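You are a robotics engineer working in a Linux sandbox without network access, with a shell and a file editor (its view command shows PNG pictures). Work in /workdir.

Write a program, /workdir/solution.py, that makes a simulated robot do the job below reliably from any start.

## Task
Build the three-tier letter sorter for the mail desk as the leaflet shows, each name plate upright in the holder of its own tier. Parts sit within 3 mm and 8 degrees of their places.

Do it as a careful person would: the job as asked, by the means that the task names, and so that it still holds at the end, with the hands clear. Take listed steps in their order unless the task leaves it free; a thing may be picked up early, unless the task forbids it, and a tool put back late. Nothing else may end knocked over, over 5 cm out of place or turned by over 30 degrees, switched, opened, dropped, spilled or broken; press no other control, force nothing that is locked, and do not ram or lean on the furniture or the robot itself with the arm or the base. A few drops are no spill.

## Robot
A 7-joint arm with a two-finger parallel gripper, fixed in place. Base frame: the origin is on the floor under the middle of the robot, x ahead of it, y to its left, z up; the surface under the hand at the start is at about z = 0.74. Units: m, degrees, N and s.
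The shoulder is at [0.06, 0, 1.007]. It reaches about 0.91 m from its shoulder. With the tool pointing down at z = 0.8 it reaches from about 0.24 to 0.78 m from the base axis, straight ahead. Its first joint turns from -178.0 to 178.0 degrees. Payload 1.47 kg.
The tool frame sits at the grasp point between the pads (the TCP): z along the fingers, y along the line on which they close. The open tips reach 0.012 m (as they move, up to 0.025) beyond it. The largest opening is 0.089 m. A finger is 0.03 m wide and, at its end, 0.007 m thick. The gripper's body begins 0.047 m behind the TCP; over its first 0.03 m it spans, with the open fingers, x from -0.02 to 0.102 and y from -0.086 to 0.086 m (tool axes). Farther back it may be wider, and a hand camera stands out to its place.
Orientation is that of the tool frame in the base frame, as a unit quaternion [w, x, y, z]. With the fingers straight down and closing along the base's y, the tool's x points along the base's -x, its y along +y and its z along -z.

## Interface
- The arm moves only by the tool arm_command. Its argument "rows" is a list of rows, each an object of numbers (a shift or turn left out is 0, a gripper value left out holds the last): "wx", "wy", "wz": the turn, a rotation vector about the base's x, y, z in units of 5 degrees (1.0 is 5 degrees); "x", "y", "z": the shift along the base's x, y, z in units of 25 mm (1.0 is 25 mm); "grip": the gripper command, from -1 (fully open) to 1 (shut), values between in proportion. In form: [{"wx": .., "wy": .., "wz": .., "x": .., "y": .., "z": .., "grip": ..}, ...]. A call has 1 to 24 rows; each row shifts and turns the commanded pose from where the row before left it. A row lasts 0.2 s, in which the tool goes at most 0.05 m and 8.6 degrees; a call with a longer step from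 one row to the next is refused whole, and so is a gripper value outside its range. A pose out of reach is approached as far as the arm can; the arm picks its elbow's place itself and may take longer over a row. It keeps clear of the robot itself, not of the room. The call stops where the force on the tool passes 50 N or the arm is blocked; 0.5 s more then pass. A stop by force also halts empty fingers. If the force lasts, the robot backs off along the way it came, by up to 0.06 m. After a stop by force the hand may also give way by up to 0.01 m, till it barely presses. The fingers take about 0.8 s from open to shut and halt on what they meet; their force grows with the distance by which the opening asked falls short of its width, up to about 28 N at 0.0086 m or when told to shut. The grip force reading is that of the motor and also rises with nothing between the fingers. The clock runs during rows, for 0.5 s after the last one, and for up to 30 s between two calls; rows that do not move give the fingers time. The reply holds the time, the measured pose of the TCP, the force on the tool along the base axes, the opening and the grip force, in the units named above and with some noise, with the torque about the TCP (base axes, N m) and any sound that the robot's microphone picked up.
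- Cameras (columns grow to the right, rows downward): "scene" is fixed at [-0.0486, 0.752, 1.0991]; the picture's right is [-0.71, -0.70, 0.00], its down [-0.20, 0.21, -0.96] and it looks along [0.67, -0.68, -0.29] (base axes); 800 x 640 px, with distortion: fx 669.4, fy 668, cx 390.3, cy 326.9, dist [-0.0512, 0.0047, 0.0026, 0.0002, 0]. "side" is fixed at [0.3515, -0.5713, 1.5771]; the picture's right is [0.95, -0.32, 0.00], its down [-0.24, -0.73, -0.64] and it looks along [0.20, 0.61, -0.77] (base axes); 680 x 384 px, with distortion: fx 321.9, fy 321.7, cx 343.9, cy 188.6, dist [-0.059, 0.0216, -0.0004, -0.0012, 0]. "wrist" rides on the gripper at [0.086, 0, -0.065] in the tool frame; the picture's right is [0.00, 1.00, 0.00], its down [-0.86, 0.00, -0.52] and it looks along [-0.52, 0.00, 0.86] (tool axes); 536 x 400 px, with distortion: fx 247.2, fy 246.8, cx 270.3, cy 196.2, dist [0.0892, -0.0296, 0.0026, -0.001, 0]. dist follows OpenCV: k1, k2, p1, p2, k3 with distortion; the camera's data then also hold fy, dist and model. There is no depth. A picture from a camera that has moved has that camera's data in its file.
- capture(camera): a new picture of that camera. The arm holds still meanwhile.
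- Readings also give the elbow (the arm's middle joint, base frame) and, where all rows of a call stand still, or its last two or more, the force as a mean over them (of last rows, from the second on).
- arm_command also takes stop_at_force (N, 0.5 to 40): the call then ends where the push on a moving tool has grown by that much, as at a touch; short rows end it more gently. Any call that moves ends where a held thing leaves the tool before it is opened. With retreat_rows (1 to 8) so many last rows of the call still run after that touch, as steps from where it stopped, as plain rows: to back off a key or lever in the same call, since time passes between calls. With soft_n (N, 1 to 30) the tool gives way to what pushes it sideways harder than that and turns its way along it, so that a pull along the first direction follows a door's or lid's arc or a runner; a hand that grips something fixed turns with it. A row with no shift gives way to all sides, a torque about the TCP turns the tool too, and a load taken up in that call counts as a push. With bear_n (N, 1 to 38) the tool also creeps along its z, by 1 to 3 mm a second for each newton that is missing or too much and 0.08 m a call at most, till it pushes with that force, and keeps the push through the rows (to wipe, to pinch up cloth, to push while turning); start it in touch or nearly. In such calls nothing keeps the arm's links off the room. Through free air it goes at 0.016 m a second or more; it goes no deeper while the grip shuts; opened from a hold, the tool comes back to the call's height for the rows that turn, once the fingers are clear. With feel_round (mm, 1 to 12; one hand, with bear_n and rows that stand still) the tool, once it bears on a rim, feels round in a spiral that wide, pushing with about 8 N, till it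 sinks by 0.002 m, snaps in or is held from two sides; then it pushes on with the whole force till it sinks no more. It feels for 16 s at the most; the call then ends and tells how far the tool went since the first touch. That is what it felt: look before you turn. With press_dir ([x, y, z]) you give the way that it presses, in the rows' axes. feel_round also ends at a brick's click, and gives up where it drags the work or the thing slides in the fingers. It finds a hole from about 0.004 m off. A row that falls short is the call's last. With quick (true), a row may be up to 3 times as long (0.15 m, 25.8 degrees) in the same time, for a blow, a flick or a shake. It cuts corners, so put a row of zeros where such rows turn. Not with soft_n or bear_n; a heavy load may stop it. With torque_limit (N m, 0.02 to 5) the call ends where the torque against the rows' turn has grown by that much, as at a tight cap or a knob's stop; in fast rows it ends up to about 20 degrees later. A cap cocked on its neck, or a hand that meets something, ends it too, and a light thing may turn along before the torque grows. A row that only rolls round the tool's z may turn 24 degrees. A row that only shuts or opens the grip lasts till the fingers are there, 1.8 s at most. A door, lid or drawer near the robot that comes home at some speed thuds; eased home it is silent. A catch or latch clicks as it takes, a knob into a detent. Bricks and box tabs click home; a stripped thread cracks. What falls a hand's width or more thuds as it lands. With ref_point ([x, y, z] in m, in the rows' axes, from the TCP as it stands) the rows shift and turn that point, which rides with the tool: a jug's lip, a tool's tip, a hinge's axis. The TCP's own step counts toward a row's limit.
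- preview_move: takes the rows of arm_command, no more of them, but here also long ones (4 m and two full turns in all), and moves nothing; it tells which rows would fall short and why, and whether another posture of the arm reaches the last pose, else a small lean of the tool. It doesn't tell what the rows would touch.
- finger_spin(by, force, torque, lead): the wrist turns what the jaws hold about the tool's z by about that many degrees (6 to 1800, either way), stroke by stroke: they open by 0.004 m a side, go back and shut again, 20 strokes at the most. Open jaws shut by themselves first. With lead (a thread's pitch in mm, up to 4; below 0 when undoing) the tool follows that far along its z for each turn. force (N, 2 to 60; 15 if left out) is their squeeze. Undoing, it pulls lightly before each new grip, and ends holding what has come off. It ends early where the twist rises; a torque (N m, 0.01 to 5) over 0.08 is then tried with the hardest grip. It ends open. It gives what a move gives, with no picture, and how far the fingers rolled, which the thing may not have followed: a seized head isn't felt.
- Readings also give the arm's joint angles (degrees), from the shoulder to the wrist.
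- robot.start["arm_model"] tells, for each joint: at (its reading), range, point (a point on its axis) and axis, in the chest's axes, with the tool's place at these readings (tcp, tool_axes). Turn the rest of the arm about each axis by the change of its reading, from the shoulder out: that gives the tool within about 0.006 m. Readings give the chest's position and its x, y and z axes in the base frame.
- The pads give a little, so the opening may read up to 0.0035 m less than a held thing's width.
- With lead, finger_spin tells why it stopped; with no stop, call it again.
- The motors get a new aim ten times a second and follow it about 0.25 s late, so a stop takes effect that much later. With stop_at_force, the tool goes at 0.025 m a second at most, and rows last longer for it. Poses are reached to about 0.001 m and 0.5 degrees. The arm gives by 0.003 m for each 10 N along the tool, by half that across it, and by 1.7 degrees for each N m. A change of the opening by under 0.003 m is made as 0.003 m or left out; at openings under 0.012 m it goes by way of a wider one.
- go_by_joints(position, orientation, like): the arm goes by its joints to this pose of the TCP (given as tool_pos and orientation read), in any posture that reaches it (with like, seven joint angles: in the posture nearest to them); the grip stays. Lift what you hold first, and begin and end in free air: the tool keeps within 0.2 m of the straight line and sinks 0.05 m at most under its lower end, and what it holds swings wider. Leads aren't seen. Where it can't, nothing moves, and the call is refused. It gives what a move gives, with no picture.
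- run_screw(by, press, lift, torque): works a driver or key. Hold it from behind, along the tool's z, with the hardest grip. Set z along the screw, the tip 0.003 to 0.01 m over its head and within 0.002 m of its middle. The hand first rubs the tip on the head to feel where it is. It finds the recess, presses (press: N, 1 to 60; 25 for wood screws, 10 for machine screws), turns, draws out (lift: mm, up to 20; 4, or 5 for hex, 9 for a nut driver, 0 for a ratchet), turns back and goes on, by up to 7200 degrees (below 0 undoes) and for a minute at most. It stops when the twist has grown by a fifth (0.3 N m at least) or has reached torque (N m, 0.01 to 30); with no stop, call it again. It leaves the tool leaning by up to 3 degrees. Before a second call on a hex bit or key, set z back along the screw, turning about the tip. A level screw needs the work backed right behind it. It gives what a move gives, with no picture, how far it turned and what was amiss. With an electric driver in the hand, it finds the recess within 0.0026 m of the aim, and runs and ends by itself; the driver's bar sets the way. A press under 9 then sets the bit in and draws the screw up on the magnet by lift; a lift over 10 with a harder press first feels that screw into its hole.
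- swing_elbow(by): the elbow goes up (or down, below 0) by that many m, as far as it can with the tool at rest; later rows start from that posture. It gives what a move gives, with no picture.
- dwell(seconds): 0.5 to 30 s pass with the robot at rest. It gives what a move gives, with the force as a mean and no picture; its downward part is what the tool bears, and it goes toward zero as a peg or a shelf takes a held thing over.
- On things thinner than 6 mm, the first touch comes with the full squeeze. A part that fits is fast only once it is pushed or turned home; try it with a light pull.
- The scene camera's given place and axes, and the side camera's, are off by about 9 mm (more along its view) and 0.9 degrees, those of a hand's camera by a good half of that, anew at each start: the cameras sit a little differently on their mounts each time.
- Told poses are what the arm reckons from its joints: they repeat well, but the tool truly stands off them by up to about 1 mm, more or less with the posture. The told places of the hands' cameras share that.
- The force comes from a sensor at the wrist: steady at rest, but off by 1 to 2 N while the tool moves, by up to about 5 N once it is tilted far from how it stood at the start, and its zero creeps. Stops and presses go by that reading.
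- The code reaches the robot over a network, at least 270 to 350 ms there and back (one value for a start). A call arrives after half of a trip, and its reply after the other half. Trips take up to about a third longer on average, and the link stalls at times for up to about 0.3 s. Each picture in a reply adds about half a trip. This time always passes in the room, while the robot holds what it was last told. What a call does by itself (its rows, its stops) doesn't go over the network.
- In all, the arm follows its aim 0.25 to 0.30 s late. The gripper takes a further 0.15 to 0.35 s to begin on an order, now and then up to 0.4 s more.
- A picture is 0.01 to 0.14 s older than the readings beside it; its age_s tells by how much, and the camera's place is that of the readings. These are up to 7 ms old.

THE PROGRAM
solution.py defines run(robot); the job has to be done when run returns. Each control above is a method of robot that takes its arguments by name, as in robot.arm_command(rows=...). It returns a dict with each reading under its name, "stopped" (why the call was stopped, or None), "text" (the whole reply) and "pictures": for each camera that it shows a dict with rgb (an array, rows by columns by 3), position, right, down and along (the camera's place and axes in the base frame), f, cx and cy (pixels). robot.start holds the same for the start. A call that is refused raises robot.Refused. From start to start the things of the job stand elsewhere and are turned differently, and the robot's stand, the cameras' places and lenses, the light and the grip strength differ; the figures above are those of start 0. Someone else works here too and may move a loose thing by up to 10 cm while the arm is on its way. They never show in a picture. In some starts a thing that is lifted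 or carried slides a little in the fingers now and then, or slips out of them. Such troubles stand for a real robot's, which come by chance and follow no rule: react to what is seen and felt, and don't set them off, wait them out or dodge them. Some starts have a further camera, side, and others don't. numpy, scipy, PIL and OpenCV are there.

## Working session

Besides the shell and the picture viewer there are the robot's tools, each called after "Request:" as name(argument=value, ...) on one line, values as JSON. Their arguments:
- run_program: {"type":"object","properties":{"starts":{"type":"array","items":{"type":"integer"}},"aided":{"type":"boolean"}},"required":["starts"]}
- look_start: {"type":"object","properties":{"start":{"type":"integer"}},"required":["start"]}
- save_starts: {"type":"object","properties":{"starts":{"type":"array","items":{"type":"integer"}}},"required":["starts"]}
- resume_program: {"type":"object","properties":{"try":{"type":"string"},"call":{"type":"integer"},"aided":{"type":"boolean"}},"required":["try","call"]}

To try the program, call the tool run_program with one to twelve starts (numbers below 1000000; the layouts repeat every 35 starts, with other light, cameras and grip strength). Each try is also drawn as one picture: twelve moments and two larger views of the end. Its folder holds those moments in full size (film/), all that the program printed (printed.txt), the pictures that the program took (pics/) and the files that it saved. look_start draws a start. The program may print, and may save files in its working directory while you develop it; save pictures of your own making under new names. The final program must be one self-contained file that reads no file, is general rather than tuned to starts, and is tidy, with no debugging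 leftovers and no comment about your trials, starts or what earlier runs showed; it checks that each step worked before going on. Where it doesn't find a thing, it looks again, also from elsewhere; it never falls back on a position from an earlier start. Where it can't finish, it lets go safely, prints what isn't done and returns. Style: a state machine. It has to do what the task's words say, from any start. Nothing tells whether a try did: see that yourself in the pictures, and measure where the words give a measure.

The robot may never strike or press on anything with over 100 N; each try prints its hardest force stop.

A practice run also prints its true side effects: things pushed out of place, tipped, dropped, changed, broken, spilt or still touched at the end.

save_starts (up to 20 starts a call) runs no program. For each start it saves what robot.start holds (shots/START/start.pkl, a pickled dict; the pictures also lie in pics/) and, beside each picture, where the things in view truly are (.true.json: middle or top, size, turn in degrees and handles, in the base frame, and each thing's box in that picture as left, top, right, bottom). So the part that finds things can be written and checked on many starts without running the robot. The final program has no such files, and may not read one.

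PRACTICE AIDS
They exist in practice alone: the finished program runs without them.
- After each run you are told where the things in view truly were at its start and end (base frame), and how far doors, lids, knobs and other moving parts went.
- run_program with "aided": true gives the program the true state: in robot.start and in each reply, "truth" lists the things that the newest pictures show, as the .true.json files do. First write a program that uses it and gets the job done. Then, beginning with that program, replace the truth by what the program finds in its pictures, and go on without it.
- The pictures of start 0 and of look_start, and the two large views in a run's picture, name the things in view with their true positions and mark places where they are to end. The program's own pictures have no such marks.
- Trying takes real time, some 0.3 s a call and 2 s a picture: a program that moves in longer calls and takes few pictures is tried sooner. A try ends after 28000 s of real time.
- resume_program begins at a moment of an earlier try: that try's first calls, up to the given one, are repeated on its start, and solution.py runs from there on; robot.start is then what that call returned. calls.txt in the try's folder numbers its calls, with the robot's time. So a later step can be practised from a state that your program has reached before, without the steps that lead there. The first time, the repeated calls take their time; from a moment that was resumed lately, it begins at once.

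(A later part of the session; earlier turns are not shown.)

```bash
cd /workdir && cat src/g_task.py
```

```text
# ---------------------------------------------------------------- the state machine

class State(Enum):
    SURVEY = auto()
    TAKE_STOCK = auto()
    CALIBRATE = auto()
    CHOOSE = auto()
    INSPECT = auto()
    GRASP = auto()
    AIM = auto()
    INSERT = auto()
    RELEASE = auto()
    VERIFY = auto()
    TICK_OFF = auto()
    PROBE = auto()
    LOST = auto()
    SEARCH = auto()
    DRAG = auto()
    SET_DOWN = auto()
    FINISH = auto()
    GIVE_UP = auto()
    DONE = auto()


SURVEY_Z = 1.13
LOWEST_TRAVEL_Z = 0.835
MOST_SETBACKS = 18      # within one step of the leaflet
AWKWARD = 280           # the cost of a grip that is likely to fail


def aloft(pose, lean=0):
    """An easy pose of the hand high over the table, near the given one, with the fingers swung outward by `lean`."""
    outward = pose[:2, 3] - SHOULDER[:2]
    x, y = SHOULDER[:2] + unit(outward) * np.clip(np.linalg.norm(outward), 0.3, 0.48)
    return hand_pose((x, y, SURVEY_Z), heading(outward), lean) @ turn(z=-wrist_turn(pose))


def within_reach(pose):
    return 0.15 < gap_across(pose[:, 3], SHOULDER) < 0.8


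def backed_off(pose, distance):
    """The tool pose farther up, on the way along which open fingers slide past a part."""
    return shift(*(distance * square_to(Z, pose[:3, 1]))) @ pose


def cheapest(options):
    return min(options, key=lambda option: option[0])[1]


class Builder:
    def __init__(self, robot):
        self.arm = Arm(robot)
        self.steps = leaflet_steps()
        self.parts = []
        self.fixtures = Room()
        self.sightings = []     # of the tiers, till the camera is calibrated
        self.part = None        # the one being worked on
        self.grip = None
        self.stroke = None      # where the tool starts to drag the part, and how it shifts
        self.sought = None      # the part that was last searched for
        self.failed = []        # tool poses that did not work in this step
        self.attempts = []      # (state, the part's pose) for each grasp and drag in this step
        self.setbacks = 0
        self.stalls = 0
        self.trouble = ""

    def run(self):
        state = State.SURVEY
        while state is not State.DONE:
            try:
                state = getattr(self, state.name.lower())()
            except Dropped:
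                state = State.LOST
            except (self.arm.robot.Refused, ValueError, cv2.error) as error:
                state = State.DONE if state is State.GIVE_UP else self.fail(f"{state.name} failed ({error})")

    def fail(self, trouble):
        self.trouble = trouble
        return State.GIVE_UP

    def setback(self, trouble, remedy):
        self.setbacks += 1
        if self.setbacks > MOST_SETBACKS:
            return self.fail(trouble)
        print(f"Setback: {trouble}.")
        return remedy

    def look_for(self, part, trouble):
        self.sought = part
        return self.setback(trouble, State.SEARCH)

    # ------------------------------------------------------------ what is known

    @property
    def step(self):
        return next((step for step in self.steps if not step.done), None)

    @property
    def tier(self):
        return self.named(self.step.tier)

    @property
    def seat(self):
        return self.tier.pose @ self.step.seat

    def named(self, name):
        return next(part for part in self.parts if part.name == name)

    def spare(self, name):
        return [part for part in self.parts if part.name == name and not part.placed]

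    def lacking(self, name):
        return sum(step.name == name and not step.done for step in self.steps) - len(self.spare(name))

    def room(self, without=None):
        hidden = (without, self.part if self.arm.held else None)
        return self.fixtures.plus(*(part.hull for part in self.parts if part not in hidden))

    def screens(self, without=None):
        return [(part.shape, part.pose) for part in self.parts if part is not without and part.kind is TIERS]

    def is_seated(self, part):
        too_high = part.hull[:, 2].max() - apply(self.seat, part.shape.hull)[:, 2].max()
        aside = gap_across(part.pose[:, 3], self.seat[:, 3])
        return aside < 3 * MM and lean_of(part.pose) < 6 and -6 * MM < too_high < 2.5 * MM

    def strain(self, room, pose, opening):
        repeats = sum(gap(pose, other) < 6 * MM and angle_of(way_between(pose, other)) < 12 for other in self.failed)
        return room.strain(pose, opening) + 150 * repeats

    def tried_here(self, state):
        return sum(tried is state and gap(pose, self.part.pose) < 0.01 for tried, pose in self.attempts)

    def seatings(self, grip):
        """The tool's pose for each way round that the part may go into its seat."""
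        poses = [self.seat @ symmetry @ grip.hold for symmetry in self.part.kind.symmetries]
        return [pose for pose in poses if pose[2, 2] < -0.5]

    def nearest_seating(self):
        return cheapest((np.linalg.norm(way_between(self.arm.pose, pose)), pose) for pose in self.seatings(self.grip))

    def grip_cost(self, room, pose, grip):
        onward = min(self.strain(room, goal, grip.opening) for goal in self.seatings(grip)) if grip.ready else 0
        return grip.cost + self.strain(room, pose @ grip.hold, grip.opening) + onward

    def possible_grips(self, part):
        kind = part.kind
        if is_upright(part.pose) or kind is TIERS:
            return upright_grips(kind)
        for tier in self.parts:
            if tier.kind is TIERS and kind.righting:
                flat = laid_flat(kind, part.pose, tier.pose[2, 3] + FLOOR_Z)
                inside = (abs(apply(inv(tier.pose), flat[:3, 3])[:2]) < (0.115, 0.08)).all()
                low = part.hull[:, 2].max() < flat[2, 3] + kind.width / 2 + 5 * MM
                if inside and low and gap(flat, part.pose) < 3 * MM:
                    part.pose = flat
                    return righting_grips(kind) + pinches(part)
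        return pinches(part)

    def best_grip(self, room, part):
        """(cost, grip), or no grip at all."""
        options = [(self.grip_cost(room, part.pose, grip), grip) for grip in self.possible_grips(part)]
        return min(options, key=lambda option: option[0], default=(np.inf, None))

    def best_stroke(self, room, part):
        """(cost, stroke) of dragging a fallen part; the cost includes that of the grip afterward."""
        starts, options = sorted(pressing_places(part), key=lambda pose: self.strain(room, pose, 0))[:20], []
        for way in dragging_ways(part):
            dragged = replace(part, pose=at_rest(part.kind, way @ part.pose, part.hull[:, 2].min()))
            core = 0.6 * dragged.hull + 0.4 * dragged.hull.mean(0)
            afterward = self.best_grip(room, dragged)[0] + 500 * (room.intrusion(core, 0).max() > 3 * MM)
            options += [(afterward + (self.strain(room, start, 0) + room.strain(way @ start, 0)) / 2, (start, way))
                        for start in starts]
        return min(options, key=lambda option: option[0])

    # ------------------------------------------------------------ moving and looking

    def travel(self, goal, opening=None):
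        """Straight moves wind the joints up; when that is in the way, they are unwound high over the table."""
        if not self.arm.wound_up and self.fly(goal, opening) and not self.arm.flipped:
            return True
        if self.arm.flipped:
            self.fly(aloft(self.arm.pose, lean=55))
            self.arm.unflip()
        self.fly(aloft(self.arm.pose))
        self.arm.straighten(aloft(goal))
        return self.fly(goal, opening)

    def fly(self, goal, opening=None):
        """Takes the hand, and what it holds, to a pose over everything on the way."""
        start, pace = self.arm.pose, FAST
        hull = hand_shape(round(max(self.arm.opening, opening or 0), 3)).hull
        if self.arm.held:
            hull = np.vstack([hull, apply(inv(self.grip.hold), self.part.shape.hull)])
            pace = STEADY if self.part.kind is TIERS else FAST
        turned = max(abs(wrist_turn(goal) - wrist_turn(start)), angle_of(way_between(start, goal)))
        count = int(max(gap_across(start[:, 3], goal[:, 3]) / (0.8 * pace), turned / min(7, 250 * pace)) + 0.7)
        legs, last = [], start[2, 3]
        if count:
            room, needed = self.room(), []
            path = [blend(start, goal, share) for share in np.linspace(0, 1, count + 1)]
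            for pose in path:
                points = apply(pose, hull)
                lift = max(room.intrusion(points, 28 * MM).max() + 20 * MM, LOWEST_TRAVEL_Z - points[:, 2].min(), 0)
                needed.append(pose[2, 3] + lift)
            heights = np.minimum(np.maximum.accumulate(needed), np.maximum.accumulate(needed[::-1])[::-1])
            legs = [(shift(z=height - pose[2, 3]) @ pose, pace) for pose, height in zip(path, heights)]
            last = heights[-1]
        above = shift(z=np.clip(last - goal[2, 3], 0, 0.04)) @ goal
        return self.arm.move(*legs, (above, pace), (goal, STEADY), (goal, STEADY), opening=opening)

    def view_of(self, point, distance, yaw, pitch):
        """A picture with `point` in its middle, from as nearly that distance and pitch as is safe."""
        room, options = self.room(), []
        for farther, more in itertools.product(np.arange(0, 0.25, 0.04), (0, 15, 30, 45, -15)):
            eye = hand_pose((0, 0, 0), yaw, pitch + more) @ self.arm.camera.mount
            pose = hand_pose(point - eye[:3, 3] - (distance + farther) * eye[:3, 2], yaw, pitch + more)
            options.append((room.strain(shift(z=-0.02) @ pose, FULL_OPENING) + 100 * farther + abs(more) / 3, pose))
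        self.travel(cheapest(options), None if self.arm.held else FULL_OPENING)
        return self.look()

    def look(self):
        view = self.arm.look()
        if self.arm.held:
            view.fingers = view.fingers.joined(self.part.shape, inv(self.grip.hold))
        return view

    def refit(self, part, view, screens=()):
        """Measures a standing part anew, near where it was.  False if the picture shows that it is not there."""
        twists = grid(span(0.006, 0.001), span(0.006, 0.001), rz=(0,) if part.kind is RISERS else span(2, 1))
        errors = spread(2, 2, 0.7, 0.2, 0.2, 2) if lean_of(part.pose) < 3 else spread(2, 2, 2, 1, 1, 1)
        result = locate([view], part.shape, plumb(part.pose), errors, twists, [*self.screens(part), *screens])
        if result.count > 30 and result.support > part.kind.convincing:
            part.pose = result.pose
        return result.count <= 30 or result.support > part.kind.convincing

    def sight_tier(self, part, view):
        """Adds a picture of a tier to those that measure the camera's mounting.  True if it is there."""
        result = locate([view], TRAY, part.pose, FLAT, grid(span(0.008, 0.002), span(0.008, 0.002), span(0.006, 0.003)))
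        if result.support > 0.5:
            self.sightings.append((part.name, view, inv(view.pose) @ result.pose))
            self.adjust_camera()
        return result.support > 0.4

    def adjust_camera(self):
        tiers = [part for part in self.parts if part.kind is TIERS]
        rough = {tier.name: level(tier.pose) for tier in tiers}
        for tier in tiers:
            rough[tier.name][2, 3] = TABLE_Z if tier.placed else BOARD_Z
        poses = calibrate(self.arm.camera, self.sightings, rough)
        for tier in tiers:
            tier.pose = tier.home = poses[tier.name]

    def stored_parts(self, views, centre):
        """(support, part) for all that looks like a lacking part of the kit."""
        place, finds = (views, centre, 0.27, self.screens()), []
        for name in sorted({step.name for step in self.steps if self.lacking(step.name)}):
            kind = KINDS[name.split()[-1]]
            fits = (find_risers(*place) if kind is RISERS else find_hoops(*place) if kind is HOOPS
                    else find_plates(*place, name.split()[0]))
            finds += [(result.support, Part(name, result.pose, kind.stored, result.pose)) for result in fits]
        return finds

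    def add_likeliest(self, finds):
        """Lists as many parts as are lacking, the clearest first, and returns the least support among them."""
        least = 1.0
        for support, part in sorted(finds, key=lambda find: -find[0]):
            if self.lacking(part.name) and within_reach(part.pose) and not self.room().engulfs(part.hull, 2 * MM):
                self.parts.append(part)
                least = support
        return least

    # ------------------------------------------------------------ getting to know the scene

    def survey(self):
        """Finds the three tiers from high above."""
        self.arm.rise((SURVEY_Z - self.arm.height, FAST))
        stations, found = [(0.5, 0.3), (0.52, 0.06), (0.5, -0.18), (0.38, -0.2), (0.38, 0.35), (0.6, 0.1)], []
        for number, (x, y) in enumerate(stations):
            self.travel(hand_pose((x, y, SURVEY_Z), bearing((x, y)) / 2, 18))
            view = self.look()
            found += [(f"{colour} tier", view, result) for colour, result in find_trays(view, (x, y), 0.25).items()]
            best = {}
            for name, _, result in sorted(found, key=lambda entry: -entry[2].support):
                if all(gap(result.pose, pose) > 0.16 for pose in best.values()):
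                    best.setdefault(name, result.pose)
            if number >= 2 and len(best) == 3:
                self.parts = [Part(name, pose, TRAY, pose, placed=name == "black tier") for name, pose in best.items()]
                self.sightings = [(name, view, inv(view.pose) @ result.pose) for name, view, result in found
                                  if gap(result.pose @ shift(x=0.1), best[name] @ shift(x=0.1)) < 0.025]
                self.adjust_camera()
                self.fixtures = Room().plus_leaflet(max(tier.pose[0, 3] for tier in self.parts) + 0.145,
                                                    best["black tier"][1, 3])
                return State.TAKE_STOCK
        return self.fail("not all three tiers were found")

    def take_stock(self):
        """Finds the small parts on the boards beside the base tier, from more sides while any is lacking."""
        base, known, finds = self.named("black tier"), self.parts, []
        for swings in ((-60, 60), (-15, 105), (-105, 15)):
            self.parts = list(known)
            for tier in (self.named("white tier"), self.named("blue tier")):
                side = np.sign(tier.home[1, 3] - base.home[1, 3])
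                centre = tier.home[:3, 3] + (-0.03, 0.05 * side, 0.02)
                views = [self.view_of(centre, 0.3, bearing(centre) + swing * side, 12) for swing in swings]
                if self.sightings and not any([self.sight_tier(tier, view) for view in views]):
                    return self.setback(f"the {tier.name} is not where it was", State.SURVEY)
                finds += self.stored_parts(views, centre)
            if self.add_likeliest(finds) > 0.64 and not any(self.lacking(step.name) for step in self.steps):
< truncated lines 312-347 >
...  if cost > AWKWARD and part.kind.spots and not is_upright(part.pose):
            dragging_cost, self.stroke = self.best_stroke(room, part)
            if dragging_cost + 150 * self.tried_here(State.DRAG) < cost:
                return State.DRAG
        if self.grip is None:
            return self.look_for(part, f"the {part.name} offers no grip")
        before, just_found, self.sought = part.pose, self.sought is part, None
        if not self.travel(backed_off(part.pose @ self.grip.hold, 0.05), self.grip.opening):
            self.failed.append(part.pose @ self.grip.hold)
            return self.setback(f"the hand did not get over the {part.name}", State.INSPECT)
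        if self.grip.ready and not self.grip.grounded and not self.refit(part, self.look()) and not just_found:
            return self.look_for(part, f"the {part.name} is not where it was")
        if gap(part.pose, before) > 6 * MM:
            return self.setback(f"the {part.name} stands a little aside", State.INSPECT)
        return State.GRASP

    def reach_round(self):
        """Brings the open fingers round the part; the floor under a fallen one is found by touch."""
        arm, part, grip = self.arm, self.part, self.grip
        goal = part.pose @ grip.hold
        if not grip.grounded:
            arrived = arm.move((backed_off(goal, 0.04), STEADY), (goal, 5 * MM), touch=8)
            near_enough = not arrived and not grip.ready and gap(arm.pose, goal) < 6 * MM
            if near_enough:
                grip.hold = inv(part.pose) @ arm.pose
            return arrived or near_enough
        if not arm.move((backed_off(goal, 0.012), 5 * MM), (backed_off(goal, -0.008), CREEP / 2), touch=4):
            raised = apply(arm.pose, fingertips(arm.opening))[:, 2].min() - part.hull[:, 2].min()
            if raised > 2 * MM + (0.15 if grip.ready else 0.45) * part.kind.width:
                return False
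            part.pose = shift(z=raised) @ part.pose
        return arm.move((part.pose @ grip.hold, CREEP), (part.pose @ grip.hold, CREEP))

    def grasp(self):
        arm, part, grip = self.arm, self.part, self.grip
        part.pose = plumb(part.pose)
        self.attempts.append((State.GRASP, part.pose))
        reached = self.reach_round()
        if reached:
            arm.align(part.pose @ grip.hold, 0.03, 1 * MM)
        if not (reached and arm.shut(grip.width)):
            self.failed.append(part.pose @ grip.hold)
            self.let_go()
            return self.look_for(part, f"the fingers did not get hold of the {part.name}")
        left_by_the_pads = (1, 0, 1, 0, 1, 0)
        grip.hold = grip.hold @ twist(untwist(inv(part.pose @ grip.hold) @ arm.pose) * left_by_the_pads)
        if part.shape is not part.kind.shape:
            self.fixtures = self.fixtures.plus(part.hull[part.hull[:, 2] < BOARD_Z + 18.5 * MM])
        part.shape, self.stalls = part.kind.shape, 0
        arm.rise((4 * MM, SLOW), (25 * MM, 2 * SLOW))
        return State.AIM if grip.ready else State.SET_DOWN

    def measure_hold(self, view):
        """Finds out how the part sits in the fingers, in which it may have sagged or slid down."""
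        part, kind, grip = self.part, self.part.kind, self.grip
        sags = grid(y=span(0.001, 0.0005), ry=span(3, 0.5) if kind is TIERS else (0,),
                    rx=span(6, 0.5) if kind in (TIERS, HOOPS) else (0,))
        downward = np.r_[-view.tool[2, :3], 0, 0, 0]
        slides = np.outer(np.arange(-3, 15) * MM if kind in (TIERS, RISERS) else (0,), downward)
        result = locate([view], part.shape, view.tool @ inv(grip.hold), kind.play * (2 if grip.grounded else 1),
                        (sags + slides[:, None]).reshape(-1, 6), frame=grip.hold)
        grip.hold, part.pose = inv(result.pose) @ view.tool, result.pose

    def aim(self):
        """Brings the part over its seat, and measures both it and the seat in one picture."""
        part, kind, tier, room = self.part, self.part.kind, self.tier, self.room()
        goal = cheapest((self.strain(room, pose, self.grip.opening), pose) for pose in self.seatings(self.grip))
        inward = square_to((tier.pose - goal)[:3, 3], Z)
        clear_of_seat = (0.08 if kind is TIERS else 0 if self.grip.grounded else 0.03) * inward
        if not self.travel(shift(*(clear_of_seat + (kind.depth + 0.022) * Z)) @ goal):
            self.failed.append(goal)
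            return self.stall(f"the {part.name} did not get over its seat")
        view = self.arm.look()
        self.measure_hold(view)
        if not self.refit(tier, view, [(part.shape, part.pose)]):
            return self.look_for(tier, f"the {tier.name} is not where it was")
        return State.INSERT

    def stall(self, trouble):
        self.stalls += 1
        return self.setback(trouble, State.AIM if self.stalls < 4 else State.SET_DOWN)

    def insert(self):
        """Wobbles the part over the chamfer of its seat and pushes it down till it stops.

        A part that has slid in the fingers stops too high; it is home if it stops there twice.
        """
        arm, kind, push, goal = self.arm, self.part.kind, self.step.push, self.nearest_seating()
        entry = shift(z=kind.depth + 2 * MM) @ goal
        arm.move((shift(z=0.013) @ entry, 2 * SLOW))
        if not arm.move((entry, kind.pace), (entry, kind.pace), touch=0.7 * push):
            return State.PROBE
        bottom, unloaded, stop = goal[2, 3], arm.force, 0.0
        guided = bottom + kind.depth - kind.chamfer
        for radius in (0.8 * MM, 0.8 * MM, 1.2 * MM, 1.6 * MM):
            if not stop:
                arm.align(entry, kind.lever, 0.7 * MM)
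            arm.wobble(min(max(arm.height - guided + 2 * MM, 3 * MM), arm.height - bottom), radius, touch=push)
            if arm.height < guided - MM:
                spare_force = 0.7 * push - max(0, (arm.force - unloaded)[2])
                if spare_force > 1:
                    arm.rise((bottom - 0.01 - arm.height, kind.pace), touch=spare_force)
                if arm.height < bottom - 3 * MM:
                    break
                if arm.height < bottom + 2 * MM or abs(arm.height - stop) < 0.5 * MM:
                    return State.RELEASE
                stop = arm.height
            load = arm.force - unloaded
            entry = shift(*(0.7 * MM * unit(load * (1, 1, 0)) * (np.linalg.norm(load[:2]) > 0.8))) @ entry
            entry[2, 3] = arm.height + (2.5 + 0.3 * max(0, load[2])) * MM
            arm.move((shift(z=entry[2, 3] - arm.height) @ arm.pose if stop else entry, SLOW))
        return State.PROBE

    def let_go(self):
        self.arm.open(self.grip.opening)
        self.arm.move((backed_off(self.arm.pose, 0.05), STEADY), (backed_off(self.arm.pose, 0.05), STEADY))

    def release(self):
        self.part.pose = self.arm.pose @ inv(self.grip.hold)
        self.let_go()
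        return State.VERIFY

    def verify(self):
        part = self.part
        result = fit_in_seat([self.look()], part.kind, self.seat, self.screens(part))
        part.pose = result.pose
        if result.support < part.kind.certain or not self.is_seated(part):
            return self.look_for(part, f"the {part.name} is not seen to be in its seat")
        return State.TICK_OFF

    def tick_off(self):
        part, step, tier = self.part, self.step, self.tier
        if part.kind is TIERS:
            part.pose = self.seat
        else:
            tier.shape = tier.shape.joined(part.shape, step.seat)
            self.parts.remove(part)
        part.placed = step.done = True
        self.failed, self.attempts, self.setbacks = [], [], 0
        return State.CHOOSE

    # ------------------------------------------------------------ putting things right

    def probe(self):
        """Touches the part down beside its seat, which tells how far it has slid in the fingers."""
        arm, grip, kind = self.arm, self.grip, self.part.kind
        beside = shift(*(7 * MM * self.tier.pose[:3, 0] + kind.depth * Z)) @ self.nearest_seating()
        arm.rise((beside[2, 3] + 0.018 - arm.height, SLOW))
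        arm.move((shift(z=0.018) @ beside, SLOW))
        if not arm.move((shift(z=-0.01) @ beside, kind.pace), touch=0.7 * self.step.push):
            grip.hold = inv(shift(z=beside[2, 3] - arm.height) @ arm.pose @ inv(grip.hold)) @ arm.pose
        arm.rise((0.02, 2 * SLOW))
        return self.stall(f"the {self.part.name} did not go in as expected")

    def lost(self):
        part = self.part
        part.pose = self.arm.pose @ inv(self.grip.hold)
        self.let_go()
        return self.look_for(part, f"the {part.name} has slipped out of the fingers")

    def search(self):
        """Looks from three sides for a part that has fallen or been moved, in ever wider rings."""
        part, kind = self.sought, self.sought.kind
        stack = [other for other in self.parts if part.placed and other.placed]
        others = [other for other in self.parts if other not in (part, self.part, *stack)]
        distance = 0.33 if kind is TIERS else 0.26
        rings = [(0, 0), (0, 0)] + [(radius, angle) for radius in (0.12, 0.24) for angle in range(0, 360, 60)]
        for number, (radius, angle) in enumerate(rings):
            centre = apply(shift(*part.pose[:3, 3]) @ turn(z=angle), radius * X)
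            centre[2] = min(centre[2], centre[2] + self.room(without=part).intrusion(centre[None], 0.04)[0])
            swings, pitch = ((-110, 0, 110), 12) if number != 1 else ((-70, 20, 70), -5)
            views = [self.view_of(centre, distance, bearing(centre) + swing, pitch) for swing in swings]
            if not stack and gap(self.tier.pose, shift(*centre)) < 0.16:
                self.follow_stack(views)
            room = self.fixtures.plus(*(other.hull for other in others))
            seats = [seat for seat in (part.home, self.seat) if not stack and gap_across(seat[:, 3], centre) < 0.07]
            pose = find_loose(views, part, centre, 0.07, room, others, seats)
            if pose is not None and within_reach(pose):
                return self.take_up_again(part, pose, stack)
        if kind is TIERS:
            return self.fail(f"the {part.name} was not found again")
        self.parts.remove(part)
        return self.setback(f"the {part.name} was not found again", State.CHOOSE)

    def follow_stack(self, views):
        """What falls or is fumbled for in a tier may nudge the stack."""
        tier, twists = self.tier, grid(span(0.012, 0.0015), span(0.012, 0.0015), rz=span(3, 1.5))
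        result = locate(views, tier.shape, tier.pose, spread(3, 3, 0.3, 0.05, 0.05, 2), twists, self.screens(tier))
        if result.support > 0.6:
            self.move_stack(result.pose)

    def move_stack(self, pose):
        """Notes where the stack's top tier now stands."""
        motion = plumb(pose) @ inv(self.tier.pose)
        for part in self.parts:
            if part.placed:
                part.pose = motion @ part.pose

    def take_up_again(self, part, pose, stack):
        if stack:
            self.move_stack(pose)
            return State.AIM if self.arm.held else State.CHOOSE
        at_home = gap(pose, part.home) < 4 * MM and is_upright(pose)
        part.pose, part.shape = pose, part.kind.stored if at_home else part.kind.shape
        return State.TICK_OFF if self.is_seated(part) else State.INSPECT

    def drag(self):
        """Presses shut fingertips on a fallen part and draws it to where they can get round it."""
        arm, part, (start, way) = self.arm, self.part, self.stroke
        self.attempts.append((State.DRAG, part.pose))
        self.failed.append(start)
        touched = (self.travel(shift(z=0.05) @ start, 0)
                   and not arm.move((shift(z=0.012) @ start, 5 * MM), (shift(z=-0.008) @ start, CREEP / 2), touch=3))
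        if touched and arm.height < start[2, 3] + 5 * MM:
            arm.move((way @ arm.pose, SLOW / 2), touch=8, bearing_down=4)
        arm.rise((3 * MM, CREEP), (0.05, STEADY))
        return self.look_for(part, f"the {part.name} lay too close to something to be gripped")

    def put_down(self):
        """Leaves the held part where it lies safely and can be taken afresh."""
        arm, part, grip, room = self.arm, self.part, self.grip, self.room()
        if part.kind is TIERS:
            options = [(0, part.home @ grip.hold)]
        elif part.kind is HOOPS:
            options = [(self.strain(room, pose, grip.opening)
                        + 3000 * max(0, room.intrusion(apply(pose @ inv(grip.hold), HOOP.hull), 4 * MM).max()), pose)
                       for pose in hanging_places(grip.hold, self.tier)]
        else:
            floor = self.tier.pose[2, 3] + FLOOR_Z
            options = [(self.strain(room, pose, grip.opening)
                        + min(self.grip_cost(room, laid_flat(part.kind, pose @ inv(grip.hold), floor), righting)
                              for righting in righting_grips(part.kind)), pose)
                       for pose in floor_places(part, grip.hold, self.tier)]
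        goal = cheapest(options)
        if not self.travel(shift(z=0.03) @ goal):
            self.failed.append(goal)
            return False
        arm.move((shift(z=0.012) @ goal, 5 * MM), (shift(z=-0.015) @ goal, 2 * CREEP), touch=5)
        part.pose = arm.pose @ inv(grip.hold)
        arm.rise((0.5 * MM, CREEP))
        self.let_go()
        return True

    def set_down(self):
        """A plate or riser is laid flat, a tier goes back to its board, and a hoop swings down to hang upright."""
        part = self.part
        if not self.put_down():
            return self.setback(f"the {part.name} did not get to a resting place", State.SET_DOWN)
        self.arm.wait(6 if part.kind is HOOPS else 1)
        if part.kind is HOOPS:
            part.pose = shift(*apply(part.pose, 0.059 * Z) - 0.059 * Z) @ turn(z=heading(part.pose[:3, 0]))
        return self.look_for(part, f"the {part.name} has to be taken afresh")

    # ------------------------------------------------------------ the end

    def finish(self):
        """Lifts the hand clear and takes a last look at the top tier with its plate and hoops."""
        top = self.named("white tier")
        stands = self.refit(top, self.view_of(top.pose[:3, 3] + 0.03 * Z, 0.3, bearing(top.pose[:3, 3]), 25))
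        self.fly(aloft(self.arm.pose))
        print("The letter sorter is built." if stands else "All steps are done, but the sorter has been moved.")
        return State.DONE

    def give_up(self):
        print(f"Stopped: {self.trouble}. Not done: {'; '.join(str(step) for step in self.steps if not step.done)}.")
        with contextlib.suppress(Dropped):
            if self.arm.held and not self.put_down():
                self.arm.rise((TABLE_Z - self.arm.height, SLOW), touch=5)
                self.let_go()
        self.fly(aloft(self.arm.pose))
        return State.DONE


def run(robot):
    Builder(robot).run()
```

```bash
cd /workdir && sed -n 305,350p src/g_task.py; cat t29.py t30.py sn.py
```

```text
                side = np.sign(tier.home[1, 3] - base.home[1, 3])
                centre = tier.home[:3, 3] + (-0.03, 0.05 * side, 0.02)
                views = [self.view_of(centre, 0.3, bearing(centre) + swing * side, 12) for swing in swings]
                if self.sightings and not any([self.sight_tier(tier, view) for view in views]):
                    return self.setback(f"the {tier.name} is not where it was", State.SURVEY)
                finds += self.stored_parts(views, centre)
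            if self.add_likeliest(finds) > 0.64 and not any(self.lacking(step.name) for step in self.steps):
                break
        if not self.spare(self.step.name):
            return self.fail(f"no {self.step.name} was found")
        self.fixtures = self.fixtures.plus(*(board_points(hoop.home, Y * (hoop.home - base.home)[1, 3])
                                             for hoop in self.spare("hoop")))
        return State.CALIBRATE if self.sightings else State.CHOOSE

    def calibrate(self):
        """Close pictures from opposite sides tell where the camera sits on the hand."""
        base = self.named("black tier")
        for yaw in (90, -90):
            if not self.sight_tier(base, self.view_of(base.pose[:3, 3] + 0.02 * Z, 0.19, yaw, 0)):
                return self.setback("the black tier is not where it was", State.SURVEY)
        self.sightings = []
        return State.CHOOSE

    # ------------------------------------------------------------ one step of the leaflet

    def choose(self):
        """Picks the part for the next step; those round the next tier go first, to clear the way to it."""
        if self.step is None:
            return State.FINISH
        if not self.spare(self.step.name):
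            return self.setback(f"no {self.step.name} is known", State.TAKE_STOCK)
        next_tier = self.named("blue tier" if self.step.tier == "black tier" else "white tier")
        self.part = cheapest((gap_across(part.pose[:, 3], SHOULDER) + (gap(part.pose, next_tier.pose) > 0.3), part)
                             for part in self.spare(self.step.name))
        return State.INSPECT

    def inspect(self):
        """Plans a grip that also suits the seat, and measures the part from right above it."""
        part, room = self.part, self.room(without=self.part)
        part.pose = plumb(part.pose)
        cost, self.grip = self.best_grip(room, part)
        cost += 80 * self.tried_here(State.GRASP)
        if cost > AWKWARD and part.kind.spots and not is_upright(part.pose):
            dragging_cost, self.stroke = self.best_stroke(room, part)
            if dragging_cost + 150 * self.tried_here(State.DRAG) < cost:
                return State.DRAG
from sn import *
import time
seen=set()
for d,n,b,T in snaps(sys.argv[1],'inspect'):
    p=b.part
    if is_upright(p.pose) or p.kind is TIERS or '112' in d: continue
    key=(d,tuple((p.pose[:3,3]*100).round()))
    if key in seen: continue
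    seen.add(key);b.failed=[]
    base=b.named('black tier');b.fixtures=b.fixtures.plus(*(board_points(h.home,Y*(h.home-base.home)[1,3]) for h in b.spare('hoop')))
    room=b.room(p);t0=time.time();c,g=b.best_grip(room,p);goal=p.pose@g.hold
    fingers=hand_shape(round(g.opening,3),False).hull;dep=room.intrusion(apply(goal,fingers[fingers[:,2]>tip_reach(g.opening)-.048]),2*MM).max()
    s=f'{d} {n} {p.name[-5:]} tilt{lean_of(p.pose):.0f} w{g.width*1e3:.0f} lean{lean_of(goal):.0f} cost {g.cost:.0f}/{c:.0f} depth {dep*1e3:.0f}'
    if c>200: k,(st,way)=b.best_stroke(room,p);s+=f' | drag {k:.0f} {(way[:2,3]*1e3).round()} {time.time()-t0:.0f}s'
    if c>20 and (c>135 or dep>.002): print(s)
from sn import *
for d,n,b,T in snaps(sys.argv[1],'inspect'):
    if n!=int(sys.argv[2]): continue
    p=b.part;room=b.room(p);b.failed=[]
    st=sorted(pressing_places(p),key=lambda q:room.strain(q,0))[:3];print([round(room.strain(q,0)) for q in st])
    for way in dragging_ways(p):
        g=replace(p,pose=at_rest(p.kind,way@p.pose,p.hull[:,2].min()));c,gr=b.best_grip(room,g);core=.6*g.hull+.4*g.hull.mean(0)
        print(way[:2,3]*1e3,round(c),gr.width,room.intrusion(core,0).max(),[round(room.strain(way@q,0)) for q in st])
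    t=b.named('white tier');print((inv(t.pose)@p.pose)[:3,2:]*(1,1e3))
"""snapshots as builders"""
import gzip,pickle,glob,sys,numpy as np
exec(''.join(open(f).read() for f in sorted(glob.glob('/workdir/src/*.py'))))
np.set_printoptions(precision=2,suppress=True,linewidth=170)
_st=pickle.load(open('shots/0/start.pkl','rb'))
def build(S):
    class R: start=_st
    b=Builder(R);b.arm.reply=S['reply'];b.arm.held=S['held'];b.failed=S['failed']
    for s,d in zip(b.steps,S['done']): s.done=d
    b.fixtures=Room(S['heights'])
    for name,pose,sh,home,placed in S['parts']:
        p=Part(name,pose,None,home,placed)
        if isinstance(sh,str): p.shape=getattr(p.kind,sh)
        else: p.shape=Shape(1);p.shape.__dict__.update(sh)
        b.parts.append(p)
    b.part,b.sought=(None if S[k] is None else b.parts[S[k]] for k in('part','sought'))
    b.grip=Grip(**S['grip']) if S['grip'] else None
    return b
def snaps(pattern,state):
    for f in sorted(glob.glob(f'runs/{pattern}*/snaps.pkl')):
        d=f.split('/')[1];T=open(f'runs/{d}/trace.txt').read().split('\n')
        for z in pickle.load(open(f,'rb')):
            S=pickle.loads(gzip.decompress(z))
            if S['state']==state:
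                i=next(i for i,l in enumerate(T) if l.startswith(state.upper()) and l.endswith(f"call {S['call']}]"))
                j=next((j for j in range(i+1,len(T)) if T[j][:1].isupper()),len(T)-1)
                yield d.replace('_start','_'),S['call'],build(S),T[i:j+1]
```

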